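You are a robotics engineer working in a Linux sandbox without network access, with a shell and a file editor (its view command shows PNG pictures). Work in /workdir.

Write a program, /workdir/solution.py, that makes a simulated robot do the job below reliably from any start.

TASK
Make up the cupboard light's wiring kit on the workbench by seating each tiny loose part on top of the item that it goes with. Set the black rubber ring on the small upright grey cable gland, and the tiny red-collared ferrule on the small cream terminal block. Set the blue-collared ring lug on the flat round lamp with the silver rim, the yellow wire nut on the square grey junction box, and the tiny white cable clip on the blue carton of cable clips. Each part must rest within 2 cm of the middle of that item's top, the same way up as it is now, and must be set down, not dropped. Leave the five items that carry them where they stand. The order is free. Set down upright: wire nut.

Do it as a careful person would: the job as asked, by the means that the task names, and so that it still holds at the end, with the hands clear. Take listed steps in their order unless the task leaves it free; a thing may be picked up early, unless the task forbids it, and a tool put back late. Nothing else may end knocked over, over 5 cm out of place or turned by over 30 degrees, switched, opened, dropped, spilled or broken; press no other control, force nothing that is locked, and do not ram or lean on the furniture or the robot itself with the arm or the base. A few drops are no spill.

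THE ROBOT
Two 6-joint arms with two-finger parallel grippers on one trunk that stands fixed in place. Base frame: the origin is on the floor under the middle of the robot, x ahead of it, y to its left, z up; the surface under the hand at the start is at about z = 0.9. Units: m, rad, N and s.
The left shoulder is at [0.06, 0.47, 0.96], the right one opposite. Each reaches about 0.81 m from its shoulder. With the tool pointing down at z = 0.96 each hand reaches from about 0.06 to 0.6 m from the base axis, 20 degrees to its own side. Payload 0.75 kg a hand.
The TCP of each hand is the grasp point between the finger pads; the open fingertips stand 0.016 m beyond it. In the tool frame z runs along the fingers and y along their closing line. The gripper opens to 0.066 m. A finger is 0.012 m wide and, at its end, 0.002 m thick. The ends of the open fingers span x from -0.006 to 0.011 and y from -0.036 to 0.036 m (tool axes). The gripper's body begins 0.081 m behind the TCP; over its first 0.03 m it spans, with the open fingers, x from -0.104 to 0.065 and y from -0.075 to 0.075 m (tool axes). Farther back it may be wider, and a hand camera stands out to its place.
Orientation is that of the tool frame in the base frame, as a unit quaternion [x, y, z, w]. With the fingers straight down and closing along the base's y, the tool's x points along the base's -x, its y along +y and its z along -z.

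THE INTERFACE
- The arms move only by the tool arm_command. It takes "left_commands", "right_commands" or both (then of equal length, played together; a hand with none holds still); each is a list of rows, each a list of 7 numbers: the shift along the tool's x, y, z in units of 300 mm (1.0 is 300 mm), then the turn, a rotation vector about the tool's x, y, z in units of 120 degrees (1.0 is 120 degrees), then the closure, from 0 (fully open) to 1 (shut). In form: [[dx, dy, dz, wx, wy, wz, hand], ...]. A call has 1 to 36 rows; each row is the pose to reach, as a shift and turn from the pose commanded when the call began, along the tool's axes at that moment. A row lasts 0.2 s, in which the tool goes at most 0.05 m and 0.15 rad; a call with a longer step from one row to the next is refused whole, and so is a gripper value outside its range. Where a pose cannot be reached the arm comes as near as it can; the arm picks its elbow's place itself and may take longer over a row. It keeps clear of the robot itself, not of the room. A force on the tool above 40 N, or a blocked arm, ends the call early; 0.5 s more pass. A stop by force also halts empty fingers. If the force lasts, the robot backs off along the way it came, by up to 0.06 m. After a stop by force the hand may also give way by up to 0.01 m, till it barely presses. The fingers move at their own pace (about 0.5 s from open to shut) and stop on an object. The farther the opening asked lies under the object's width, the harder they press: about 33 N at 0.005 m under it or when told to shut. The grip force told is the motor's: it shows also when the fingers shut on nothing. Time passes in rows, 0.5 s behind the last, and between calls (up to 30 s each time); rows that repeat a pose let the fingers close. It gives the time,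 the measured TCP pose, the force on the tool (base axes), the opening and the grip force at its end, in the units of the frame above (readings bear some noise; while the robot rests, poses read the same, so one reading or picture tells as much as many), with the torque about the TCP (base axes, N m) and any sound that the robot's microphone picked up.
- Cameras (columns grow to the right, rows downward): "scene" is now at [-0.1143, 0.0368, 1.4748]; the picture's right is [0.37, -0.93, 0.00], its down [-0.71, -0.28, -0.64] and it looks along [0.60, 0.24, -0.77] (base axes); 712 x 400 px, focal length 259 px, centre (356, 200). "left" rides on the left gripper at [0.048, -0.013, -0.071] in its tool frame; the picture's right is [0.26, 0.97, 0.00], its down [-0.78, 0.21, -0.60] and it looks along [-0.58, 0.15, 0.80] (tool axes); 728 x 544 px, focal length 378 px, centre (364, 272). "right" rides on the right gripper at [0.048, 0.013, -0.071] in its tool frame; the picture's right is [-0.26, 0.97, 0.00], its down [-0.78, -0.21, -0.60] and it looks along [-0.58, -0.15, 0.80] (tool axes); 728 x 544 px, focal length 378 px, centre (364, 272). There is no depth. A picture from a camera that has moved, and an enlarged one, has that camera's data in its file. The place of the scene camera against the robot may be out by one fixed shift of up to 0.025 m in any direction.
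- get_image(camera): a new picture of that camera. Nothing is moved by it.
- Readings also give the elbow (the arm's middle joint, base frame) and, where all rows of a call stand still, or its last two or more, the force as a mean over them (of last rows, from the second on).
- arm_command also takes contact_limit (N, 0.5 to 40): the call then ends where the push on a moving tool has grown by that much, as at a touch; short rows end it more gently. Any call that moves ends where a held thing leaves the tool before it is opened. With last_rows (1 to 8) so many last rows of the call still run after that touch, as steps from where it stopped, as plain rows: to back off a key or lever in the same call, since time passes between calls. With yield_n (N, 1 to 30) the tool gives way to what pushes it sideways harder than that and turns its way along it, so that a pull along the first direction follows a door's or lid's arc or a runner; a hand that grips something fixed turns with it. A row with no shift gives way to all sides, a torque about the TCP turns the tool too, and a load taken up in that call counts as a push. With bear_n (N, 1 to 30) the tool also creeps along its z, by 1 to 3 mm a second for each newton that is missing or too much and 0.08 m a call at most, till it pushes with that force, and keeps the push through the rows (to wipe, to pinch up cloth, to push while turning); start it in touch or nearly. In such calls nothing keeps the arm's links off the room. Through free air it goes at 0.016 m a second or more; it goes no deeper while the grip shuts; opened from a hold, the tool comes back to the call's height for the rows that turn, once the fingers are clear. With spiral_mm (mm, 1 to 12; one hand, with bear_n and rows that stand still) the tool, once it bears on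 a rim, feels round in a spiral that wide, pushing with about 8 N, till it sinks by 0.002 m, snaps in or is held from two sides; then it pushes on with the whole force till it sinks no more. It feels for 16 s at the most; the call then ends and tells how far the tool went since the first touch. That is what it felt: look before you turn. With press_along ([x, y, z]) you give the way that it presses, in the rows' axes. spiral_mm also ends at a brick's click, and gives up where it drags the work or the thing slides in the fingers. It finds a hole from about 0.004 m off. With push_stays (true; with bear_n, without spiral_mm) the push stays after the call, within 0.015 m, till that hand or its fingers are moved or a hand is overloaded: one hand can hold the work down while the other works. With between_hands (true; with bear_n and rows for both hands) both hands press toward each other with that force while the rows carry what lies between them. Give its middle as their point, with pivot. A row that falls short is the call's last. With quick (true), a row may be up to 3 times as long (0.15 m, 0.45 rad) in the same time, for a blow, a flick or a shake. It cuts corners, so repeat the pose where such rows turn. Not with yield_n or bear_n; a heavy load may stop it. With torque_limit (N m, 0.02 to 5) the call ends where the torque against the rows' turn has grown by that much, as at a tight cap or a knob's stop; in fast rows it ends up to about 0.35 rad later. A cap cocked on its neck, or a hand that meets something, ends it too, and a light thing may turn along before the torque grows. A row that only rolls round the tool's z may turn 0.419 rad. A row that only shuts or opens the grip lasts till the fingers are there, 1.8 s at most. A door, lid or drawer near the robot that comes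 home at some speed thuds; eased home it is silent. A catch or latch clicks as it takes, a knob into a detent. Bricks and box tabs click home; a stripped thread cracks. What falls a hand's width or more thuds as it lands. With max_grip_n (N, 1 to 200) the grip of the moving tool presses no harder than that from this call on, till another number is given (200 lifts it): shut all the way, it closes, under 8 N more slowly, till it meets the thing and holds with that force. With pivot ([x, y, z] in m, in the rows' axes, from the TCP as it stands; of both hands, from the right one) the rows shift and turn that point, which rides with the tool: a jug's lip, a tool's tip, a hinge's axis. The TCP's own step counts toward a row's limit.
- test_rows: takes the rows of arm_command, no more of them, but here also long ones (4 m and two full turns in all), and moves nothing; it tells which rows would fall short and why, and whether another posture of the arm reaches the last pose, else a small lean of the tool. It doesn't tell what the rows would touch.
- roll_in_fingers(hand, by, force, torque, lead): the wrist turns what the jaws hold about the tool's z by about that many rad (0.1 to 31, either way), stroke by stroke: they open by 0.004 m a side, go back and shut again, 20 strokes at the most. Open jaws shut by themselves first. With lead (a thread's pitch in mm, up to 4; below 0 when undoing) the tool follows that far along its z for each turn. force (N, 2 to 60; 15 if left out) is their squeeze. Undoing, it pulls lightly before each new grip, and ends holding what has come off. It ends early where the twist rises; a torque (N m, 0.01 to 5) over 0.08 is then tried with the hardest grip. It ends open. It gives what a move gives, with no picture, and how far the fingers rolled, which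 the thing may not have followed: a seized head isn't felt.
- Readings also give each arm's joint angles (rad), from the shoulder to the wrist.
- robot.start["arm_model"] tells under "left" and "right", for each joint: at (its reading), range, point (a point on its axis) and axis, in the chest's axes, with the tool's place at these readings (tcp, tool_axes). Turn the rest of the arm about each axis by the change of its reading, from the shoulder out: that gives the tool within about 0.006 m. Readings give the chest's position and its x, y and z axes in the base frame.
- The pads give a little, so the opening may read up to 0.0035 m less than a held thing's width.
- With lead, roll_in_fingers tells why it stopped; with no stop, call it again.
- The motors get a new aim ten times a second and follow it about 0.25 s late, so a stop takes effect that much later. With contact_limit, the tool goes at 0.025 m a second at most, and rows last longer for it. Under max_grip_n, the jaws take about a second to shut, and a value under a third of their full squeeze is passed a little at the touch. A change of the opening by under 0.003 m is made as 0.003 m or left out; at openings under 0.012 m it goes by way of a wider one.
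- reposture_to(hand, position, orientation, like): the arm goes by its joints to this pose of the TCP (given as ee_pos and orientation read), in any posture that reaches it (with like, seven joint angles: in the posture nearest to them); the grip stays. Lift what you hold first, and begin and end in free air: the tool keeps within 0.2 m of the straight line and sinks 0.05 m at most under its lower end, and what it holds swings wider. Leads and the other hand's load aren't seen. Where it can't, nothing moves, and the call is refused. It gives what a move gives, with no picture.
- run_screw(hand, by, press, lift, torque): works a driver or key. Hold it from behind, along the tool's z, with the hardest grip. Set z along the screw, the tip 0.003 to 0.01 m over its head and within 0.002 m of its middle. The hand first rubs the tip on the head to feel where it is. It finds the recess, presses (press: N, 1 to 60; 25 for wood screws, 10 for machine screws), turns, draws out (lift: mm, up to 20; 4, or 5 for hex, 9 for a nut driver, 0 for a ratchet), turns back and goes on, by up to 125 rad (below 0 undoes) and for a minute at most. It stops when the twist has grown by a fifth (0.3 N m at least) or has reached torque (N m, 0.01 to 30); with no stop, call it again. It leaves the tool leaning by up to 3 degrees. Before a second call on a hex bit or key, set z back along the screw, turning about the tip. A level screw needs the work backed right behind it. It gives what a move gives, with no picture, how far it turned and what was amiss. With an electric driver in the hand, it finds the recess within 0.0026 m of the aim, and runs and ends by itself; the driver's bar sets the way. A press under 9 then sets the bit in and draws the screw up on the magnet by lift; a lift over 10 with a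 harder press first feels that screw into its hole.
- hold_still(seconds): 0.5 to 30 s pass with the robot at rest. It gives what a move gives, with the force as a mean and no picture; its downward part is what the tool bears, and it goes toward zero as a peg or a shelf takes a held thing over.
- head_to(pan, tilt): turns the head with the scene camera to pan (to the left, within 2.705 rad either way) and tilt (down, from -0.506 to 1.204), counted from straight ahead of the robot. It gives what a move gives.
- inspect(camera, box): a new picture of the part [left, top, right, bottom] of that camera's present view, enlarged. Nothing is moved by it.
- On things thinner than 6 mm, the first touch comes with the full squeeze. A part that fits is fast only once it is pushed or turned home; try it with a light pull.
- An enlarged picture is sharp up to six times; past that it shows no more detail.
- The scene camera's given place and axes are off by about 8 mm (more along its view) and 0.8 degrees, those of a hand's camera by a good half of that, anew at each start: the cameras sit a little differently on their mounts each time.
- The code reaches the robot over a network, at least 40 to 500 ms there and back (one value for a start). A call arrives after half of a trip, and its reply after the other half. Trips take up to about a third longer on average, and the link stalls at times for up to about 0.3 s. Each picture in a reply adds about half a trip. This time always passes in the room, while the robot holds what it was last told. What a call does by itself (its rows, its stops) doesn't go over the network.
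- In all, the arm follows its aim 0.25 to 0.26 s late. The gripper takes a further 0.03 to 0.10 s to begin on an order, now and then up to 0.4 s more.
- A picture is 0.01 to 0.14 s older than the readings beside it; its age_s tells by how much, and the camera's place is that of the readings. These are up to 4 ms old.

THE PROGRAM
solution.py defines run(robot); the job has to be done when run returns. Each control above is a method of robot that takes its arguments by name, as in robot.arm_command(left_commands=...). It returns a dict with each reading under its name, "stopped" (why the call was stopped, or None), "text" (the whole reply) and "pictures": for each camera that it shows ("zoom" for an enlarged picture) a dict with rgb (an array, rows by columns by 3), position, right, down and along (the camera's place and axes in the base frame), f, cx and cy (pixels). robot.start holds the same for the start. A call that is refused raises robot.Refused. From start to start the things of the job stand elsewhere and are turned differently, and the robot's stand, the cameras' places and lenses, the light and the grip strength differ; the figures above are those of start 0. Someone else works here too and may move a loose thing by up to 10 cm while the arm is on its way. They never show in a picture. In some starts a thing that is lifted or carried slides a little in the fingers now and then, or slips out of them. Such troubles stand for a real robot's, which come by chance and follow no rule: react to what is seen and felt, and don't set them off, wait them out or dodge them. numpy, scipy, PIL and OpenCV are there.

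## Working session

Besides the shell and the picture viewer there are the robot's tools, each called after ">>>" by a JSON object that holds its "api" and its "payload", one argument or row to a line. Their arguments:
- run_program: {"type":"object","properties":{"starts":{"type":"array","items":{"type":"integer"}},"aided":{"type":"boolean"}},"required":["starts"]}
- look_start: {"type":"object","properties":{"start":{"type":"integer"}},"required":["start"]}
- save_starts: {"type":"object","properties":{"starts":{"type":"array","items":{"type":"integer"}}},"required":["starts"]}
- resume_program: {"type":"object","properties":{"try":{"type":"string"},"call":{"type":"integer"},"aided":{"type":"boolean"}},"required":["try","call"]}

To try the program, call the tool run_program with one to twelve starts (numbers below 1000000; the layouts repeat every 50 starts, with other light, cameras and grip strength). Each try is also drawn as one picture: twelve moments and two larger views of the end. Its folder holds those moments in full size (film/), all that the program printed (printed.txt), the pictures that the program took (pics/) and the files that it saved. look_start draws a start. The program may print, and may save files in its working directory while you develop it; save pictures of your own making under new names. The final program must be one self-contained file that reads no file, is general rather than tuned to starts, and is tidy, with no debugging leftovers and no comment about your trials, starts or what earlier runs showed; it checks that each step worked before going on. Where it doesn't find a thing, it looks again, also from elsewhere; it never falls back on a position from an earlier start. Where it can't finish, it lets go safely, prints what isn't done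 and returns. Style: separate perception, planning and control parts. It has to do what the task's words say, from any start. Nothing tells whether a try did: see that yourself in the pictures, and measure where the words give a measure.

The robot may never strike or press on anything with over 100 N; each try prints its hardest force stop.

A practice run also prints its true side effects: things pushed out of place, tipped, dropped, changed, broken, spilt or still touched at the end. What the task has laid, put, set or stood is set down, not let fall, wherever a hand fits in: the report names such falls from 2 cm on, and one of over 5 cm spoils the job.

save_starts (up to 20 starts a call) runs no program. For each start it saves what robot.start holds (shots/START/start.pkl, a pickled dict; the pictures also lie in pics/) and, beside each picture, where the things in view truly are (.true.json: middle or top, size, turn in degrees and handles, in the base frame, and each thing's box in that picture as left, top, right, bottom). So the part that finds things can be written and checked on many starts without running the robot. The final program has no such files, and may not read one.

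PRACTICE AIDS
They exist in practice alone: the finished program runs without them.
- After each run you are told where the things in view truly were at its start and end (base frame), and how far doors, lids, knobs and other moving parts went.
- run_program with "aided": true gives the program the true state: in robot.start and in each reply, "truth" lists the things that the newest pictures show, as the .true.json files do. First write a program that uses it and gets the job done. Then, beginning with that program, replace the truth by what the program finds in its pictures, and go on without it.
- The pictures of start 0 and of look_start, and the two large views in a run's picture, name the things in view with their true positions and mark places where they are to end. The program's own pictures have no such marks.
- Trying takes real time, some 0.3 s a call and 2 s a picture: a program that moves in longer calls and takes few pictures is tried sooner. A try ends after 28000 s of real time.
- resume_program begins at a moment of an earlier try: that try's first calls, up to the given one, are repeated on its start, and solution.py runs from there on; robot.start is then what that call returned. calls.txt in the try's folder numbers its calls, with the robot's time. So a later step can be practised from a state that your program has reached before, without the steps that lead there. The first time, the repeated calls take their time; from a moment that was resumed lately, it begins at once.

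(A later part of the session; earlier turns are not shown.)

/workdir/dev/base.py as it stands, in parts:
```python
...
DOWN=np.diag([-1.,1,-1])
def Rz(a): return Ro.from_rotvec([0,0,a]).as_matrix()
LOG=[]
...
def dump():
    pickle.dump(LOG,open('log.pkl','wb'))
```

View /tmp/m1.png

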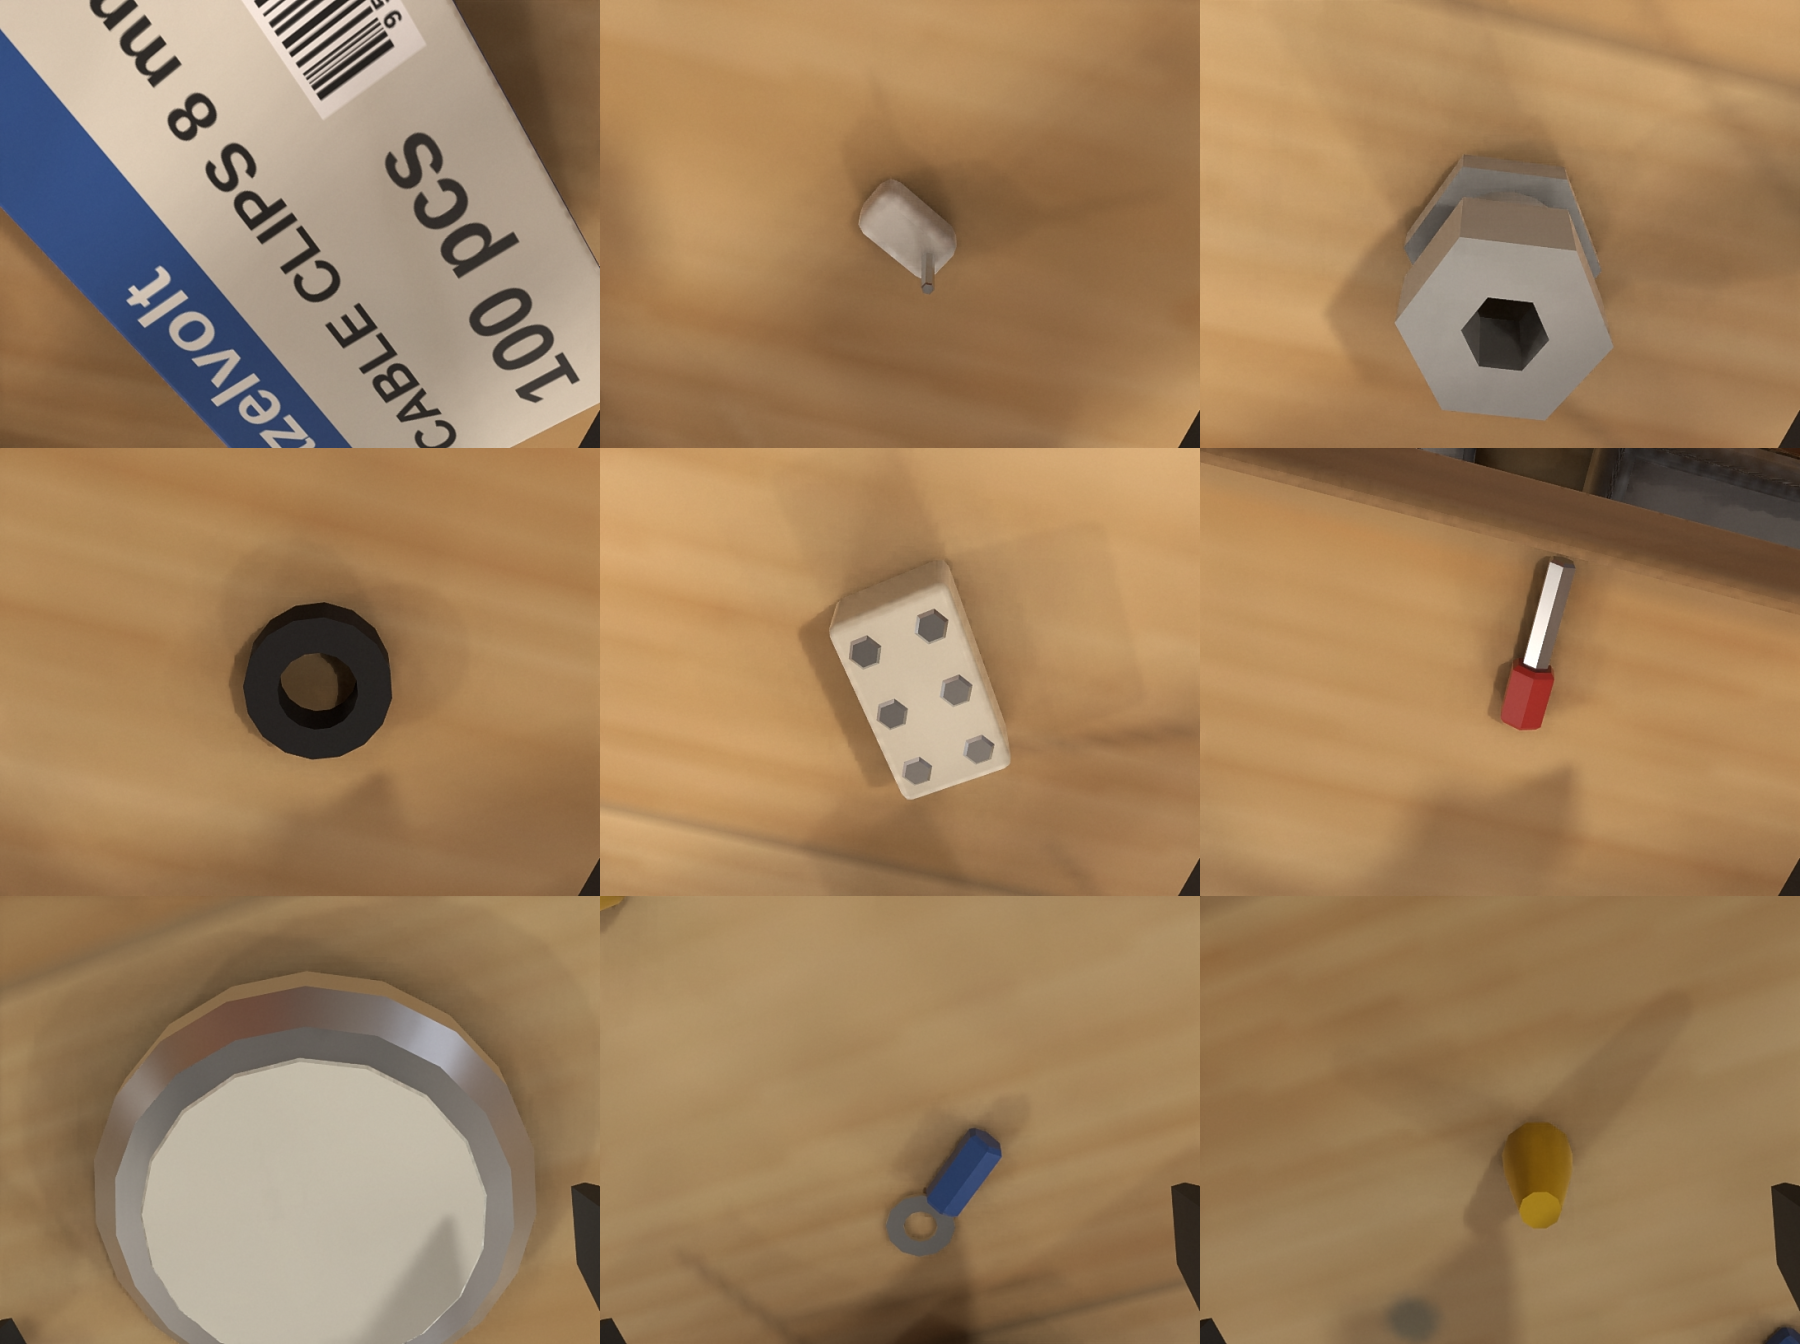

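View /tmp/m2.png

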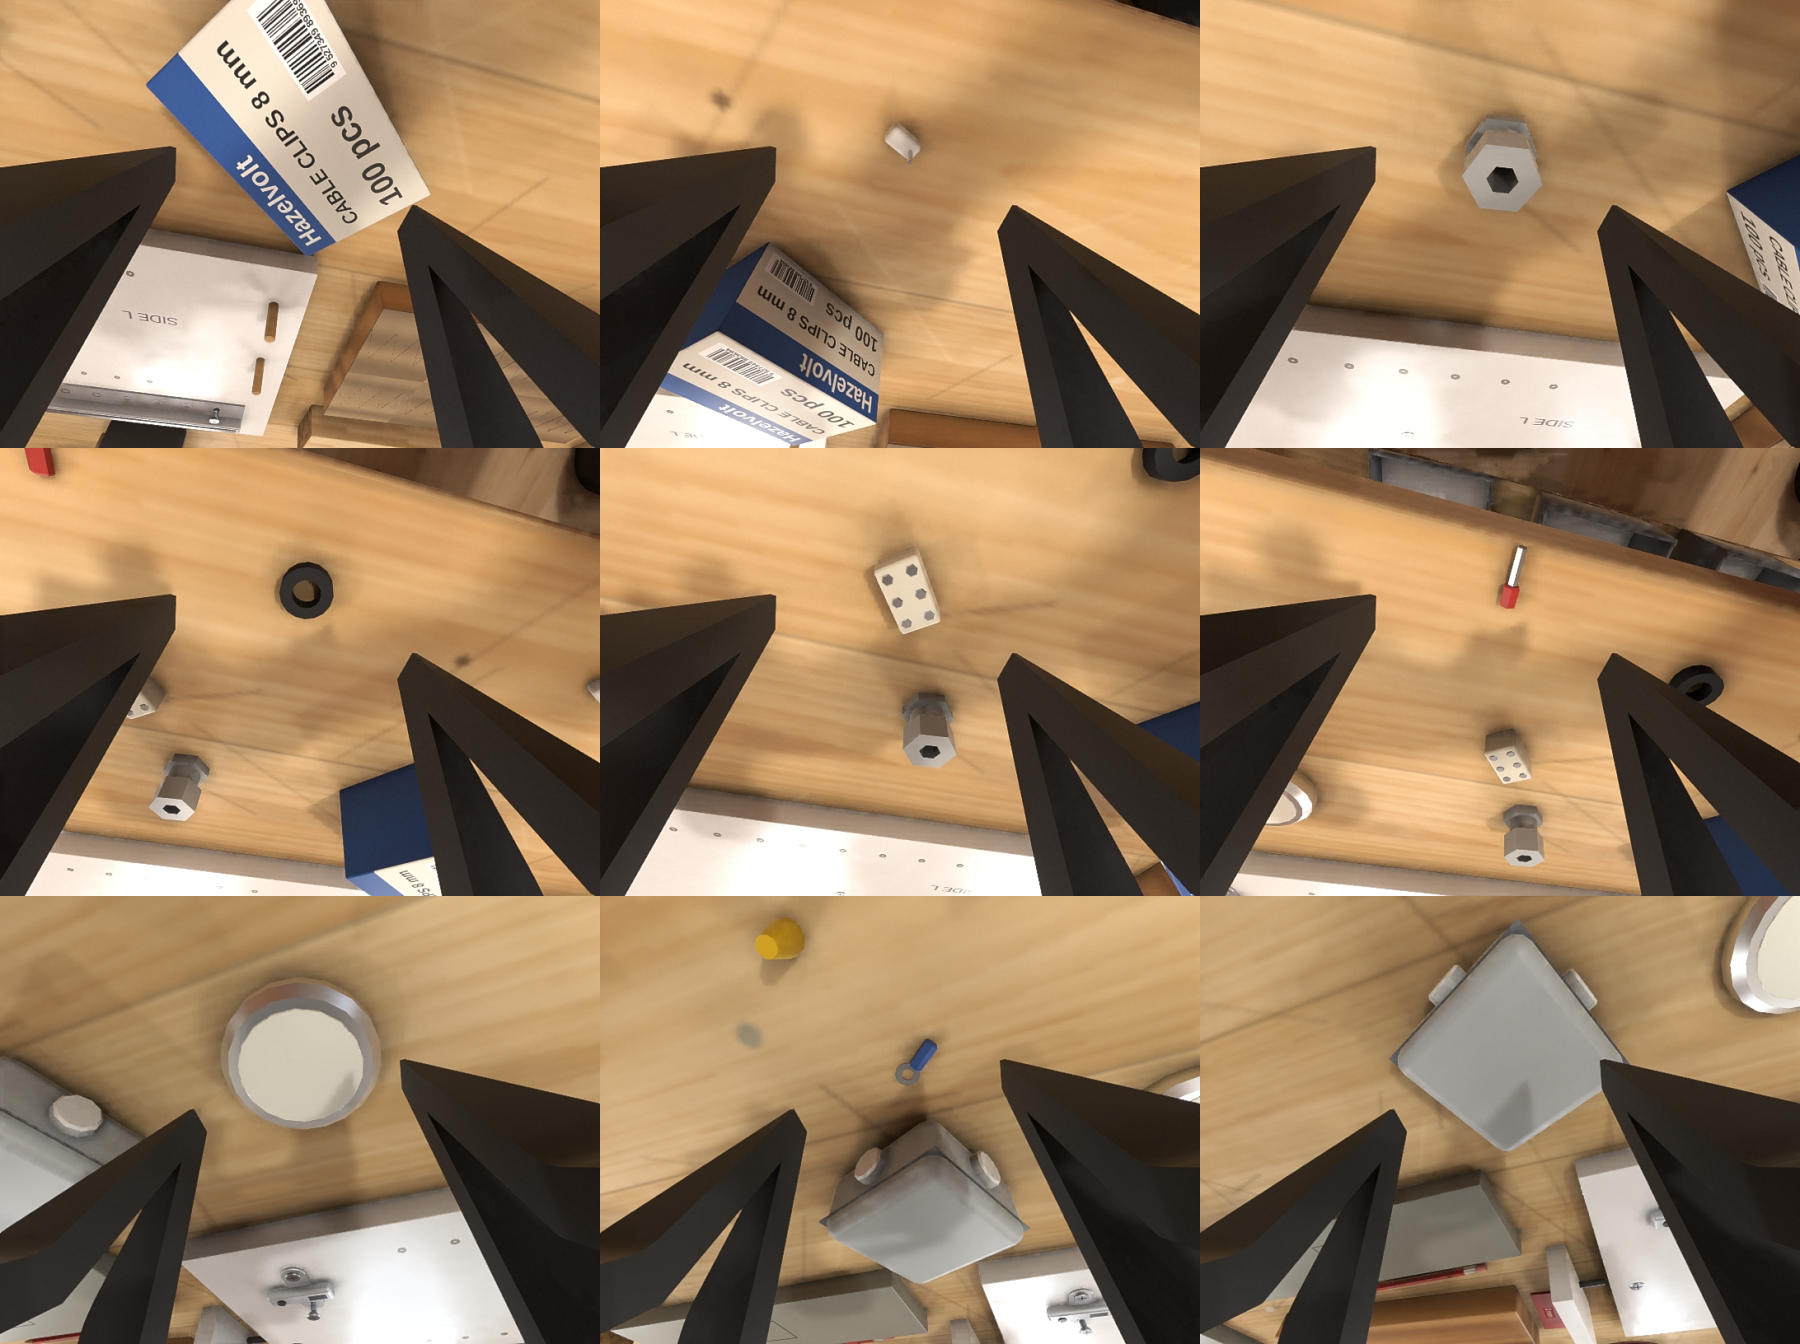

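View /tmp/m3.png

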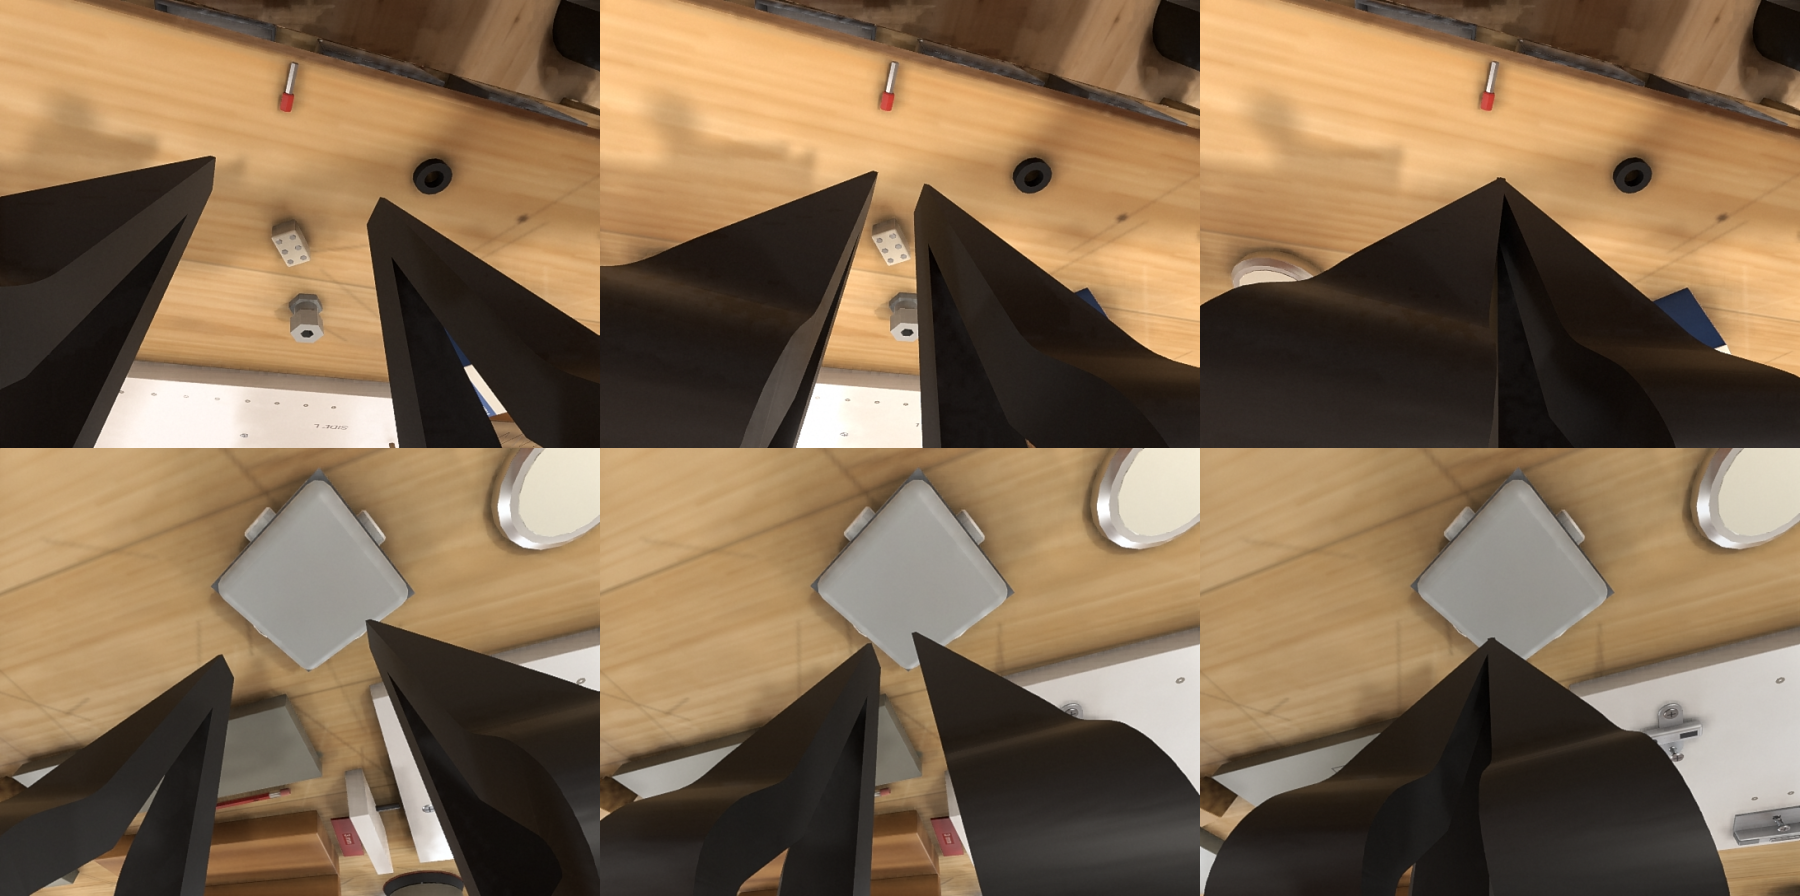

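```bash
cd /workdir; cat >> dev/base.py <<'E'
class Kin:
    def __init__(s,start,hand):
        m=start['arm_model'][hand]; s.idx=[0,1,3,4,5,6]
        s.q0=np.array(m['at'])[s.idx]; s.pt=np.array(m['point'])[s.idx]; s.ax=np.array(m['axis'])[s.idx]
        s.ax/=np.linalg.norm(s.ax,axis=1)[:,None]
        s.tcp=np.array(m['tcp']); s.R0=Ro.from_matrix(np.array(m['tool_axes']).T).as_matrix()
        s.cp=np.array([0,0,0.96]); s.rng=np.array(m['range'])[s.idx]
    def fk(s,q,jac=False):
        R=np.eye(3); t=s.cp.copy(); A=[];P=[]
        for a,p,d in zip(s.ax,s.pt,q-s.q0):
            A.append(R@a);P.append(R@p+t)
            Q=cv2.Rodrigues(a*d)[0]; t=t+R@(p-Q@p); R=R@Q
        p=R@s.tcp+t; R=R@s.R0
        if not jac: return p,R
        A=np.array(A);P=np.array(P)
        return p,R,np.vstack([np.cross(A,p-P).T,A.T])
    def ik(s,p,R,q):
        q=np.array(q,float)
        for i in range(30):
            a,B,J=s.fk(q,True); e=np.r_[p-a,cv2.Rodrigues(R@B.T)[0].ravel()]
            d=np.linalg.solve(J.T@J+1e-7*np.eye(6),J.T@e); d*=min(1,0.4/max(1e-9,abs(d).max())); q+=d
            if abs(d).max()<1e-7: break
        return q
E
cat > dev/a1.py <<'E'
from base import *
L=pickle.load(open('../runs/002_start5/log.pkl','rb')); st=L[0]['r']
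K={h:Kin(st,h) for h in('left','right')}
for e in L[1:]:
    if e['kind']!='move': continue
    h=e['hand'];k=K[h];r=e['r'];q=np.array(r[h+'_joint angles'])[k.idx]
    p,R=k.fk(q); Rm=Ro.from_quat(r[h+'_orientation']).as_matrix()
    qm=k.ik(np.array(r[h+'_ee_pos']),Rm,q); qc=k.ik(e['cp'],e['cR'],q)
    print(h[0],np.round((p-r[h+'_ee_pos'])*1e3,1),np.round(np.degrees(Ro.from_matrix(R@Rm.T).as_rotvec()),1),'q',np.round(q,2),'lag',np.round((qc-qm)*1e3),r[h+'_contact_force'])
E
cd dev; python3 a1.py
```

```text
l [-0.1 -0.  -0.1] [ 0.1 -0.  -0.1] q [0.5  0.25 1.34 0.   1.56 0.5 ] lag [  6.   7.   2.  -4. -12.   6.] [-11.1, 5.0, -2.8]
l [-0.2 -0.1  0.1] [-0.1  0.   0.1] q [0.5  0.25 1.4  0.01 1.48 0.5 ] lag [  8.   7.  11.  -7. -10.   8.] [1.6, 0.0, 5.5]
l [ 0.  -0.1  0.5] [-0.1 -0.1  0.1] q [0.5  0.25 1.34 0.01 1.55 0.5 ] lag [ 8.  2. -6. -8.  2.  8.] [-11.5, 7.6, -6.4]
l [-0.3 -0.2  0.1] [-0.1  0.  -0. ] q [ 0.58 -0.16  1.86  0.01  1.46  0.58] lag [ 14. -23.  11.  -7.  -5.  15.] [11.5, -7.4, 4.4]
l [-0.2 -0.3  0.1] [-0.1 -0.  -0. ] q [ 0.58 -0.14  2.05  0.01  1.22  0.58] lag [ 12.  16.   8.  -7. -12.  13.] [0.9, 1.1, 6.4]
l [ 0.1 -0.1  0.1] [-0.  -0.   0.1] q [ 0.58 -0.17  1.88  0.01  1.44  0.58] lag [ 12. -15. -11.  -9.   5.  16.] [2.4, -0.9, -7.6]
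l [0.1 0.4 0.3] [-0.1  0.   0. ] q [0.78 0.69 0.62 0.01 1.83 0.78] lag [  3.  -6.  20.  -6. -11.   4.] [-20.0, 20.4, -10.9]
l [ 0.6  0.3 -0.7] [ 0.1 -0.1  0. ] q [0.78 0.68 0.87 0.01 1.63 0.78] lag [  4. -42.  17.  -8. -14.   4.] [23.3, -21.9, 3.9]
l [ 0.4  0.6 -0.1] [-0.   0.   0.1] q [0.78 0.68 0.65 0.01 1.82 0.78] lag [  3.  -1. -14.  -6.   4.   4.] [-12.3, 12.6, -8.7]
l [0.3 0.2 0.2] [ 0. -0.  0.] q [0.94 0.17 1.48 0.   1.52 0.93] lag [  8. -25.  11.  -5.  -9.   8.] [11.4, -14.5, 4.2]
l [ 0.1 -0.2  0.5] [-0.1 -0.   0. ] q [0.94 0.17 1.67 0.   1.29 0.94] lag [  6.  17.  11.  -4. -17.   7.] [1.1, 0.0, 5.5]
l [-0.1 -0.3  0.4] [-0.  -0.  -0.2] q [0.94 0.16 1.51 0.   1.5  0.94] lag [  5. -21. -19.  -4.  11.   5.] [0.8, -1.1, -9.2]
l [0.1 0.2 0.3] [0.  0.1 0. ] q [0.92 0.52 0.91 0.   1.71 0.92] lag [  1.  18. -19.  -4.   6.   1.] [-14.0, 18.9, -9.1]
l [-0.1 -0.4  0.3] [-0.1 -0.  -0.1] q [0.92 0.52 1.11 0.   1.5  0.92] lag [  2.   6.  16.  -3. -15.   2.] [0.6, -3.0, 5.7]
l [-0.2 -0.1 -0.2] [-0.   0.  -0.1] q [0.92 0.53 0.89 0.   1.71 0.92] lag [ 2.  6. -1. -4. -0.  1.] [-14.2, 18.9, -8.1]
l [ 0.   0.1 -0.2] [0. 0. 0.] q [ 1.06  0.44  1.1  -0.02  1.65  1.14] lag [ 48. -39.  15.  18. -21. -33.] [22.5, -9.6, 3.3]
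l [-0.2 -0.3 -0.4] [ 0.1 -0.  -0. ] q [ 1.1   0.42  1.31 -0.    1.41  1.11] lag [  3.   1.  21.   3. -18.  -1.] [1.7, -4.9, 5.0]
l [-0.2 -0.2  0.4] [-0.  -0.  -0.1] q [ 1.1   0.42  1.13 -0.01  1.63  1.11] lag [  7. -19. -24.  11.  -2.  -2.] [-8.6, 22.7, -18.5]
l [ 0.4  0.3 -0.3] [-0.1 -0.1  0.1] q [ 1.1   0.42  1.13 -0.01  1.64  1.11] lag [  8. -21. -12.  14. -14.  -1.] [-8.3, 25.7, -19.3]
l [0.5 0.  0.1] [-0.1 -0.1 -0. ] q [ 1.1   0.42  1.12 -0.01  1.64  1.11] lag [  8. -20.  -9.  14. -17.  -3.] [-9.9, 25.2, -19.0]
l [ 0.4 -0.   0.2] [-0.  -0.1 -0. ] q [ 1.1   0.42  1.12 -0.01  1.64  1.11] lag [  9. -20. -10.  14. -15.  -2.] [-7.3, 21.8, -14.7]
l [ 0.3  0.1 -0. ] [-0.  -0.1 -0. ] q [ 1.1   0.42  1.12 -0.01  1.64  1.11] lag [  9. -20.  -8.  14. -16.  -2.] [-1.7, 11.2, -10.6]
l [ 0.2 -0.2  0.3] [ 0.1 -0.1 -0. ] q [ 0.61 -0.19  1.66  0.    1.68  0.6 ] lag [  8. -21.   7.  -6.   9.  12.] [11.4, -7.9, 4.7]
r [-0.3  0.3  0.7] [0.1 0.1 0.1] q [0.8  0.87 0.26 0.   2.02 0.81] lag [ -14.   84. -146.   -0.   54.  -21.] [-8.9, -8.4, -2.8]
r [-0.4  0.5 -0.1] [0. 0. 0.] q [0.8  0.75 0.78 0.   1.64 0.81] lag [-14.  11. -52.  -2.  14. -18.] [23.5, 24.7, 4.9]
r [0.1 0.2 0.3] [ 0. -0. -0.] q [0.8  0.86 0.28 0.   1.99 0.81] lag [ -12.   99. -162.   -3.   74.  -17.] [-11.4, -11.6, -3.6]
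r [ 0.2 -0.3 -0.5] [-0.1  0.1 -0.1] q [0.73 0.18 1.45 0.   1.52 0.73] lag [-17.   4. -11.  -2.  -2. -19.] [12.9, 12.6, 5.1]
r [ 0.3 -0.1  0.5] [ 0.  0. -0.] q [0.73 0.17 1.67 0.   1.29 0.73] lag [-17.  48. -33.  -4.  -1. -18.] [2.2, 2.3, 5.5]
r [-0.1  0.1  0. ] [0. 0. 0.] q [0.73 0.15 1.51 0.   1.51 0.73] lag [-16.  24. -65.  -4.  16. -18.] [-0.8, 0.8, -7.6]
r [ 0.2 -0.   0.2] [ 0.1  0.  -0. ] q [ 0.78 -0.06  1.74  0.    1.47  0.78] lag [-18.  14. -19.  -3.  -7. -20.] [11.3, 10.4, 5.7]
r [-0.2 -0.1  0.2] [-0.  0. -0.] q [ 0.78 -0.06  1.9   0.    1.28  0.78] lag [-23.  50. -22.  -4.  -9. -24.] [2.4, 1.3, 6.3]
r [-0.1  0.1  0.1] [ 0.1 -0.   0. ] q [ 0.78 -0.06  1.76  0.    1.46  0.78] lag [-23.  16. -34.  -4.  -3. -25.] [0.9, -1.1, -8.6]
r [ 0.1 -0.2  0.5] [ 0.1  0.  -0. ] q [0.58 0.32 1.22 0.01 1.6  0.58] lag [-15.  54. -66.  -5.  15. -20.] [-17.3, -10.3, -9.0]
r [0.1 0.  0.2] [0.  0.1 0. ] q [0.58 0.33 1.32 0.01 1.48 0.58] lag [-15.  49. -43.  -6.   7. -18.] [3.7, 3.3, 7.0]
r [ 0.1 -0.3  0.2] [ 0.  -0.1  0. ] q [0.58 0.33 1.21 0.01 1.6  0.58] lag [-14.  44. -58.  -7.  14. -18.] [-17.7, -9.9, -8.6]
r [ 0.4 -0.2 -0.4] [0. 0. 0.] q [0.58 0.33 1.21 0.01 1.6  0.58] lag [-14.  45. -58.  -6.  14. -18.] [-14.6, -8.7, -7.7]
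r [ 0.1 -0.3 -0.6] [-0.   0.1  0. ] q [0.58 0.33 1.21 0.01 1.6  0.58] lag [-14.  45. -56.  -6.  13. -18.] [-15.7, -9.4, -8.3]
r [ 0.1  0.2 -0.1] [0.1 0.1 0. ] q [0.58 0.33 1.21 0.01 1.6  0.58] lag [-14.  44. -55.  -6.  13. -18.] [-2.6, -1.4, 1.0]
r [ 0.1  0.2 -0. ] [0.  0.1 0. ] q [0.58 0.33 1.21 0.01 1.6  0.58] lag [-13.  45. -57.  -8.  14. -18.] [-2.6, -1.0, 0.0]
r [-0.1 -0.1 -0. ] [-0.1 -0.   0. ] q [ 0.64 -0.22  1.67  0.01  1.69  0.64] lag [-18.  13.  -8. -10.  -6. -23.] [10.5, 5.6, 5.9]
```

```bash
cd /workdir; cat >> dev/base.py <<'E'
class JArm(Arm):
    def __init__(s,robot,hand):
        s.k=Kin(robot.start,hand); super().__init__(robot,hand); s.qc=s.q.copy()
    def take(s,r):
        super().take(r); q=np.array(r[s.hand+'_joint angles'])[s.k.idx]
        _,R=s.k.fk(q); R=Ro.from_matrix([R,s.R]).mean().as_matrix()
        s.q=s.k.ik(s.p,R,q)
    def goq(s,q,grip=None,n=1,hold=0,tag='',quiet=False,**kw):
        g=s.grip if grip is None else grip
        p1,R1=s.k.fk(q)
        n=max(n,int(np.ceil(np.linalg.norm(p1-s.cp)/0.035)),int(np.ceil(abs(q-s.qc).max()/0.09)))
        rows=[]
        for i in range(1,n+1):
            p,R=s.k.fk(s.qc+(q-s.qc)*i/n)
            rows.append([float(x) for x in list(s.cR.T@(p-s.cp)/0.3)+list(Ro.from_matrix(s.cR.T@R).as_rotvec()/np.radians(120))+[g]])
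        rows+=[rows[-1]]*hold
        r=s.robot.arm_command(**{s.hand+'_commands':rows},**kw)
        q0=s.q; s.cp,s.cR,s.qc,s.grip=p1,R1,q.copy(),g; s.take(r)
        if not quiet: print(tag,'lag',np.round((s.qc-s.q)*1e3,1),'dq',np.round((s.q-q0)*1e3,1),'p',s.p,r[s.hand+'_contact_force'],r['stopped'],r['t'])
        LOG.append(dict(kind='move',tag=tag,hand=s.hand,cp=s.cp,cR=s.cR,qc=s.qc,q=s.q,r=r))
        return r
    def repo(s,p,R):
        r=s.robot.reposture_to(hand=s.hand,position=[float(x) for x in p],orientation=[float(x) for x in Ro.from_matrix(R).as_quat()],like=list(s.r[s.hand+'_joint angles']))
        s.take(r); s.cp,s.cR=np.array(p,float),R; s.qc=s.k.ik(s.cp,R,s.q)
        print('repo lag',np.round((s.qc-s.q)*1e3,1),s.p,r['stopped'],r['t'])
    def still(s,t):
        r=s.robot.hold_still(seconds=t); q0=s.q; s.take(r)
        print('still lag',np.round((s.qc-s.q)*1e3,1),'dq',np.round((s.q-q0)*1e3,1),'p',s.p,r[s.hand+'_contact_force'],r['t'])
E
cat dev/base.py > solution.py; cat >> solution.py <<'E'
def run(robot):
    LOG.append(dict(kind='start',r=robot.start))
    L,Rr=JArm(robot,'left'),JArm(robot,'right')
    Rr.repo([0.35,-0.45,1.1],DOWN)
    L.repo([0.38,0.15,1.02],Rz(-0.78)@DOWN)
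    for t in (0.5,1,2,4,8): L.still(t)
    q0=L.qc.copy()
    for j in range(6):
        for d in [10,20,30,40,50,60,50,40,30,20,10,0,-10,-20,-30,-40,-50,-60,-50,-40,-30,-20,-10,0]:
            q=q0.copy(); q[j]+=d*1e-3
            L.goq(q,tag=f'j{j} {d:4d}')
        L.still(3)
    dump()
E
```

```text
(no output)
```

>>> {"api": "run_program", "payload": {
  "starts": [5]
}}

```text
start 5: the program ran to its end; ended at 156 s after 157 calls; force stops 0; side effects: none; picture: runs/003_start5/film.png
truly, at the start (base frame, m): wire nut middle [0.309, -0.233, 0.911], turned -161.0 degrees; surface junction box middle [0.453, -0.221, 0.92], turned 115.0 degrees; ring lug middle [0.372, -0.202, 0.903], turned -50.0 degrees; cupboard downlight middle [0.446, -0.08, 0.906], turned -124.0 degrees; wire ferrule middle [0.271, 0.048, 0.903], turned 180.0 degrees; three way terminal strip middle [0.364, 0.071, 0.907], turned 35.0 degrees; grommet middle [0.295, 0.146, 0.903], turned 167.0 degrees; cable gland middle [0.433, 0.099, 0.915], turned -174.0 degrees; six millimetre cable clip middle [0.31, 0.3, 0.904], turned 63.0 degrees; cable clip box middle [0.439, 0.261, 0.927], turned -131.0 degrees; hinge plate screw middle [0.637, -0.132, 0.928], turned to 0.0 degrees (shut 0.0, open 1080.0); front panel dowel middle [0.584, 0.272, 0.931], slid to 0.0 (shut 0.0, open 0.01); misplaced screw middle [0.669, 0.079, 0.917], turned to 1080.0 degrees (shut 0.0, open 1080.0)
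truly, at the end (base frame, m): wire nut middle [0.309, -0.233, 0.911], turned -161.0 degrees; surface junction box middle [0.453, -0.221, 0.92], turned 115.0 degrees; cupboard downlight middle [0.446, -0.08, 0.906], turned -124.0 degrees; wire ferrule middle [0.271, 0.048, 0.903], turned 180.0 degrees; three way terminal strip middle [0.364, 0.071, 0.907], turned 35.0 degrees; grommet middle [0.295, 0.146, 0.903], turned 167.0 degrees; cable gland middle [0.433, 0.099, 0.915], turned -174.0 degrees; six millimetre cable clip middle [0.31, 0.3, 0.904], turned 63.0 degrees; cable clip box middle [0.439, 0.261, 0.927], turned -131.0 degrees; front panel dowel middle [0.584, 0.272, 0.931], slid to 0.0 (shut 0.0, open 0.01); plinth strip middle [0.6, -0.42, 0.908], turned -88.0 degrees; misplaced screw middle [0.669, 0.079, 0.917], turned to 1080.0 degrees (shut 0.0, open 1080.0); middle panel dowel middle [0.664, 0.274, 0.931], slid to 0.0 (shut 0.0, open 0.01); glue block middle [0.59, -0.62, 0.915], turned -76.0 degrees; press-in hinge middle [0.364, -0.753, 0.912], turned -10.0 degrees; cabinet side panel middle [0.7, 0.05, 0.913], turned -88.0 degrees
truly, parts that move: hinge plate screw turns from 0 (shut) to 1080 (open) degrees: 0 at the start, 0 to 0 on the way, 0 at the end; front panel dowel slides from 0 (shut) to 10 (open) mm: 0 at the start, 0 to 0 on the way, 0 at the end; misplaced screw turns from 0 (shut) to 1080 (open) degrees: 1080 at the start, 1080 to 1080 on the way, 1080 at the end; middle panel dowel slides from 0 (shut) to 10 (open) mm: 0 at the start, 0 to 0 on the way, 0 at the end
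9  -2.9   0.5  -2.7  -6.2] dq [ 0.  0. -0. -0.  0. -7.] p [0.3802 0.1505 1.0115] [-1.8, 3.0, -1.2] None 139.7
j5   30 lag [  0.8 -16.9  -3.    0.6  -2.7  -0. ] dq [  0.   -0.    0.   -0.1  -0.  -16.1] p [0.3802 0.1505 1.0115] [1.3, -1.7, 3.1] None 140.5
j5   20 lag [  0.6 -17.1  -2.9   0.7  -2.5  -5.5] dq [ 0.2  0.3 -0.1 -0.  -0.2 -4.6] p [0.3802 0.1504 1.0114] [-2.3, 3.1, -0.2] None 141.2
j5   10 lag [  1.2 -17.5  -2.3  -0.5  -3.2  -0.3] dq [ -0.5   0.4  -0.6   1.2   0.7 -15.2] p [0.3802 0.1504 1.0114] [-2.0, 2.0, -1.3] None 142.0
j5    0 lag [  1.  -16.8  -3.3  -0.1  -2.   -5.2] dq [ 0.2 -0.7  1.  -0.4 -1.3 -5. ] p [0.3802 0.1504 1.0114] [-2.1, 1.3, -0.4] None 142.8
j5  -10 lag [  1.  -16.8  -3.3  -0.1  -1.9  -2.5] dq [  0.   -0.    0.   -0.1  -0.  -12.8] p [0.3802 0.1504 1.0114] [-1.8, 3.0, -1.3] None 143.6
j5  -20 lag [  0.5 -17.1  -3.2   0.9  -2.1  -9.7] dq [ 0.4  0.3 -0.1 -0.9  0.2 -2.8] p [0.3802 0.1504 1.0113] [5.0, -4.6, 5.2] None 144.3
j5  -30 lag [  0.8 -16.6  -4.3   0.   -1.2  -8. ] dq [ -0.2  -0.5   1.1   0.9  -1.  -11.6] p [0.3801 0.1504 1.0112] [0.8, -1.0, 1.4] None 145.1
j5  -40 lag [  0.  -16.9  -3.9   1.   -1.7  -6.5] dq [  0.7   0.3  -0.4  -1.    0.5 -11.5] p [0.38   0.1503 1.0112] [1.8, -0.8, 1.0] None 145.9
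j5  -50 lag [ -0.  -16.9  -4.2   1.1  -1.3  -5.3] dq [  0.    0.    0.3  -0.1  -0.3 -11.3] p [0.38   0.1503 1.0111] [1.3, -1.3, 2.5] None 146.7
j5  -60 lag [  0.4 -17.1  -4.3  -0.1  -1.6  -3.5] dq [ -0.4   0.2   0.1   1.2   0.3 -11.8] p [0.3799 0.1503 1.011 ] [1.5, -0.8, 1.9] None 147.5
j5  -50 lag [ -0.2 -16.6  -5.    1.1  -0.9  -0.7] dq [ 0.5 -0.4  0.6 -1.2 -0.8  7.2] p [0.3799 0.1503 1.011 ] [-2.0, 2.1, -1.0] None 148.2
j5  -40 lag [ -0.3 -16.9  -4.6   1.1  -1.    4.4] dq [ 0.1  0.3 -0.4  0.   0.1  4.9] p [0.3799 0.1502 1.011 ] [-2.2, 2.5, -1.2] None 149.0
j5  -30 lag [  0.1 -16.6  -5.    0.1  -0.5   5.9] dq [-0.4 -0.3  0.4  1.  -0.5  8.5] p [0.3799 0.1502 1.011 ] [-1.6, 2.2, -0.4] None 149.8
j5  -20 lag [  0.3 -18.1  -2.8  -0.4  -3.2   0.1] dq [-0.2  1.4 -2.2  0.5  2.7 15.8] p [0.3799 0.1502 1.011 ] [-2.7, 2.8, -1.1] None 150.6
j5  -10 lag [  0.2 -17.4  -3.8  -0.   -1.9   4.7] dq [ 0.2 -0.7  1.  -0.3 -1.3  5.4] p [0.3799 0.1502 1.011 ] [-5.5, 4.6, -3.0] None 151.3
j5    0 lag [  0.4 -18.1  -2.8  -0.5  -3.2   2.6] dq [-0.2  0.7 -1.   0.5  1.3 12.1] p [0.3799 0.1502 1.011 ] [4.1, -3.5, 2.9] None 152.1
still lag [  0.1 -18.   -4.3   0.4  -2.7   1.8] dq [ 0.2 -0.1  1.5 -0.9 -0.5  0.8] p [0.3798 0.1504 1.0106] [2.4, -3.4, 1.4] 155.7
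```

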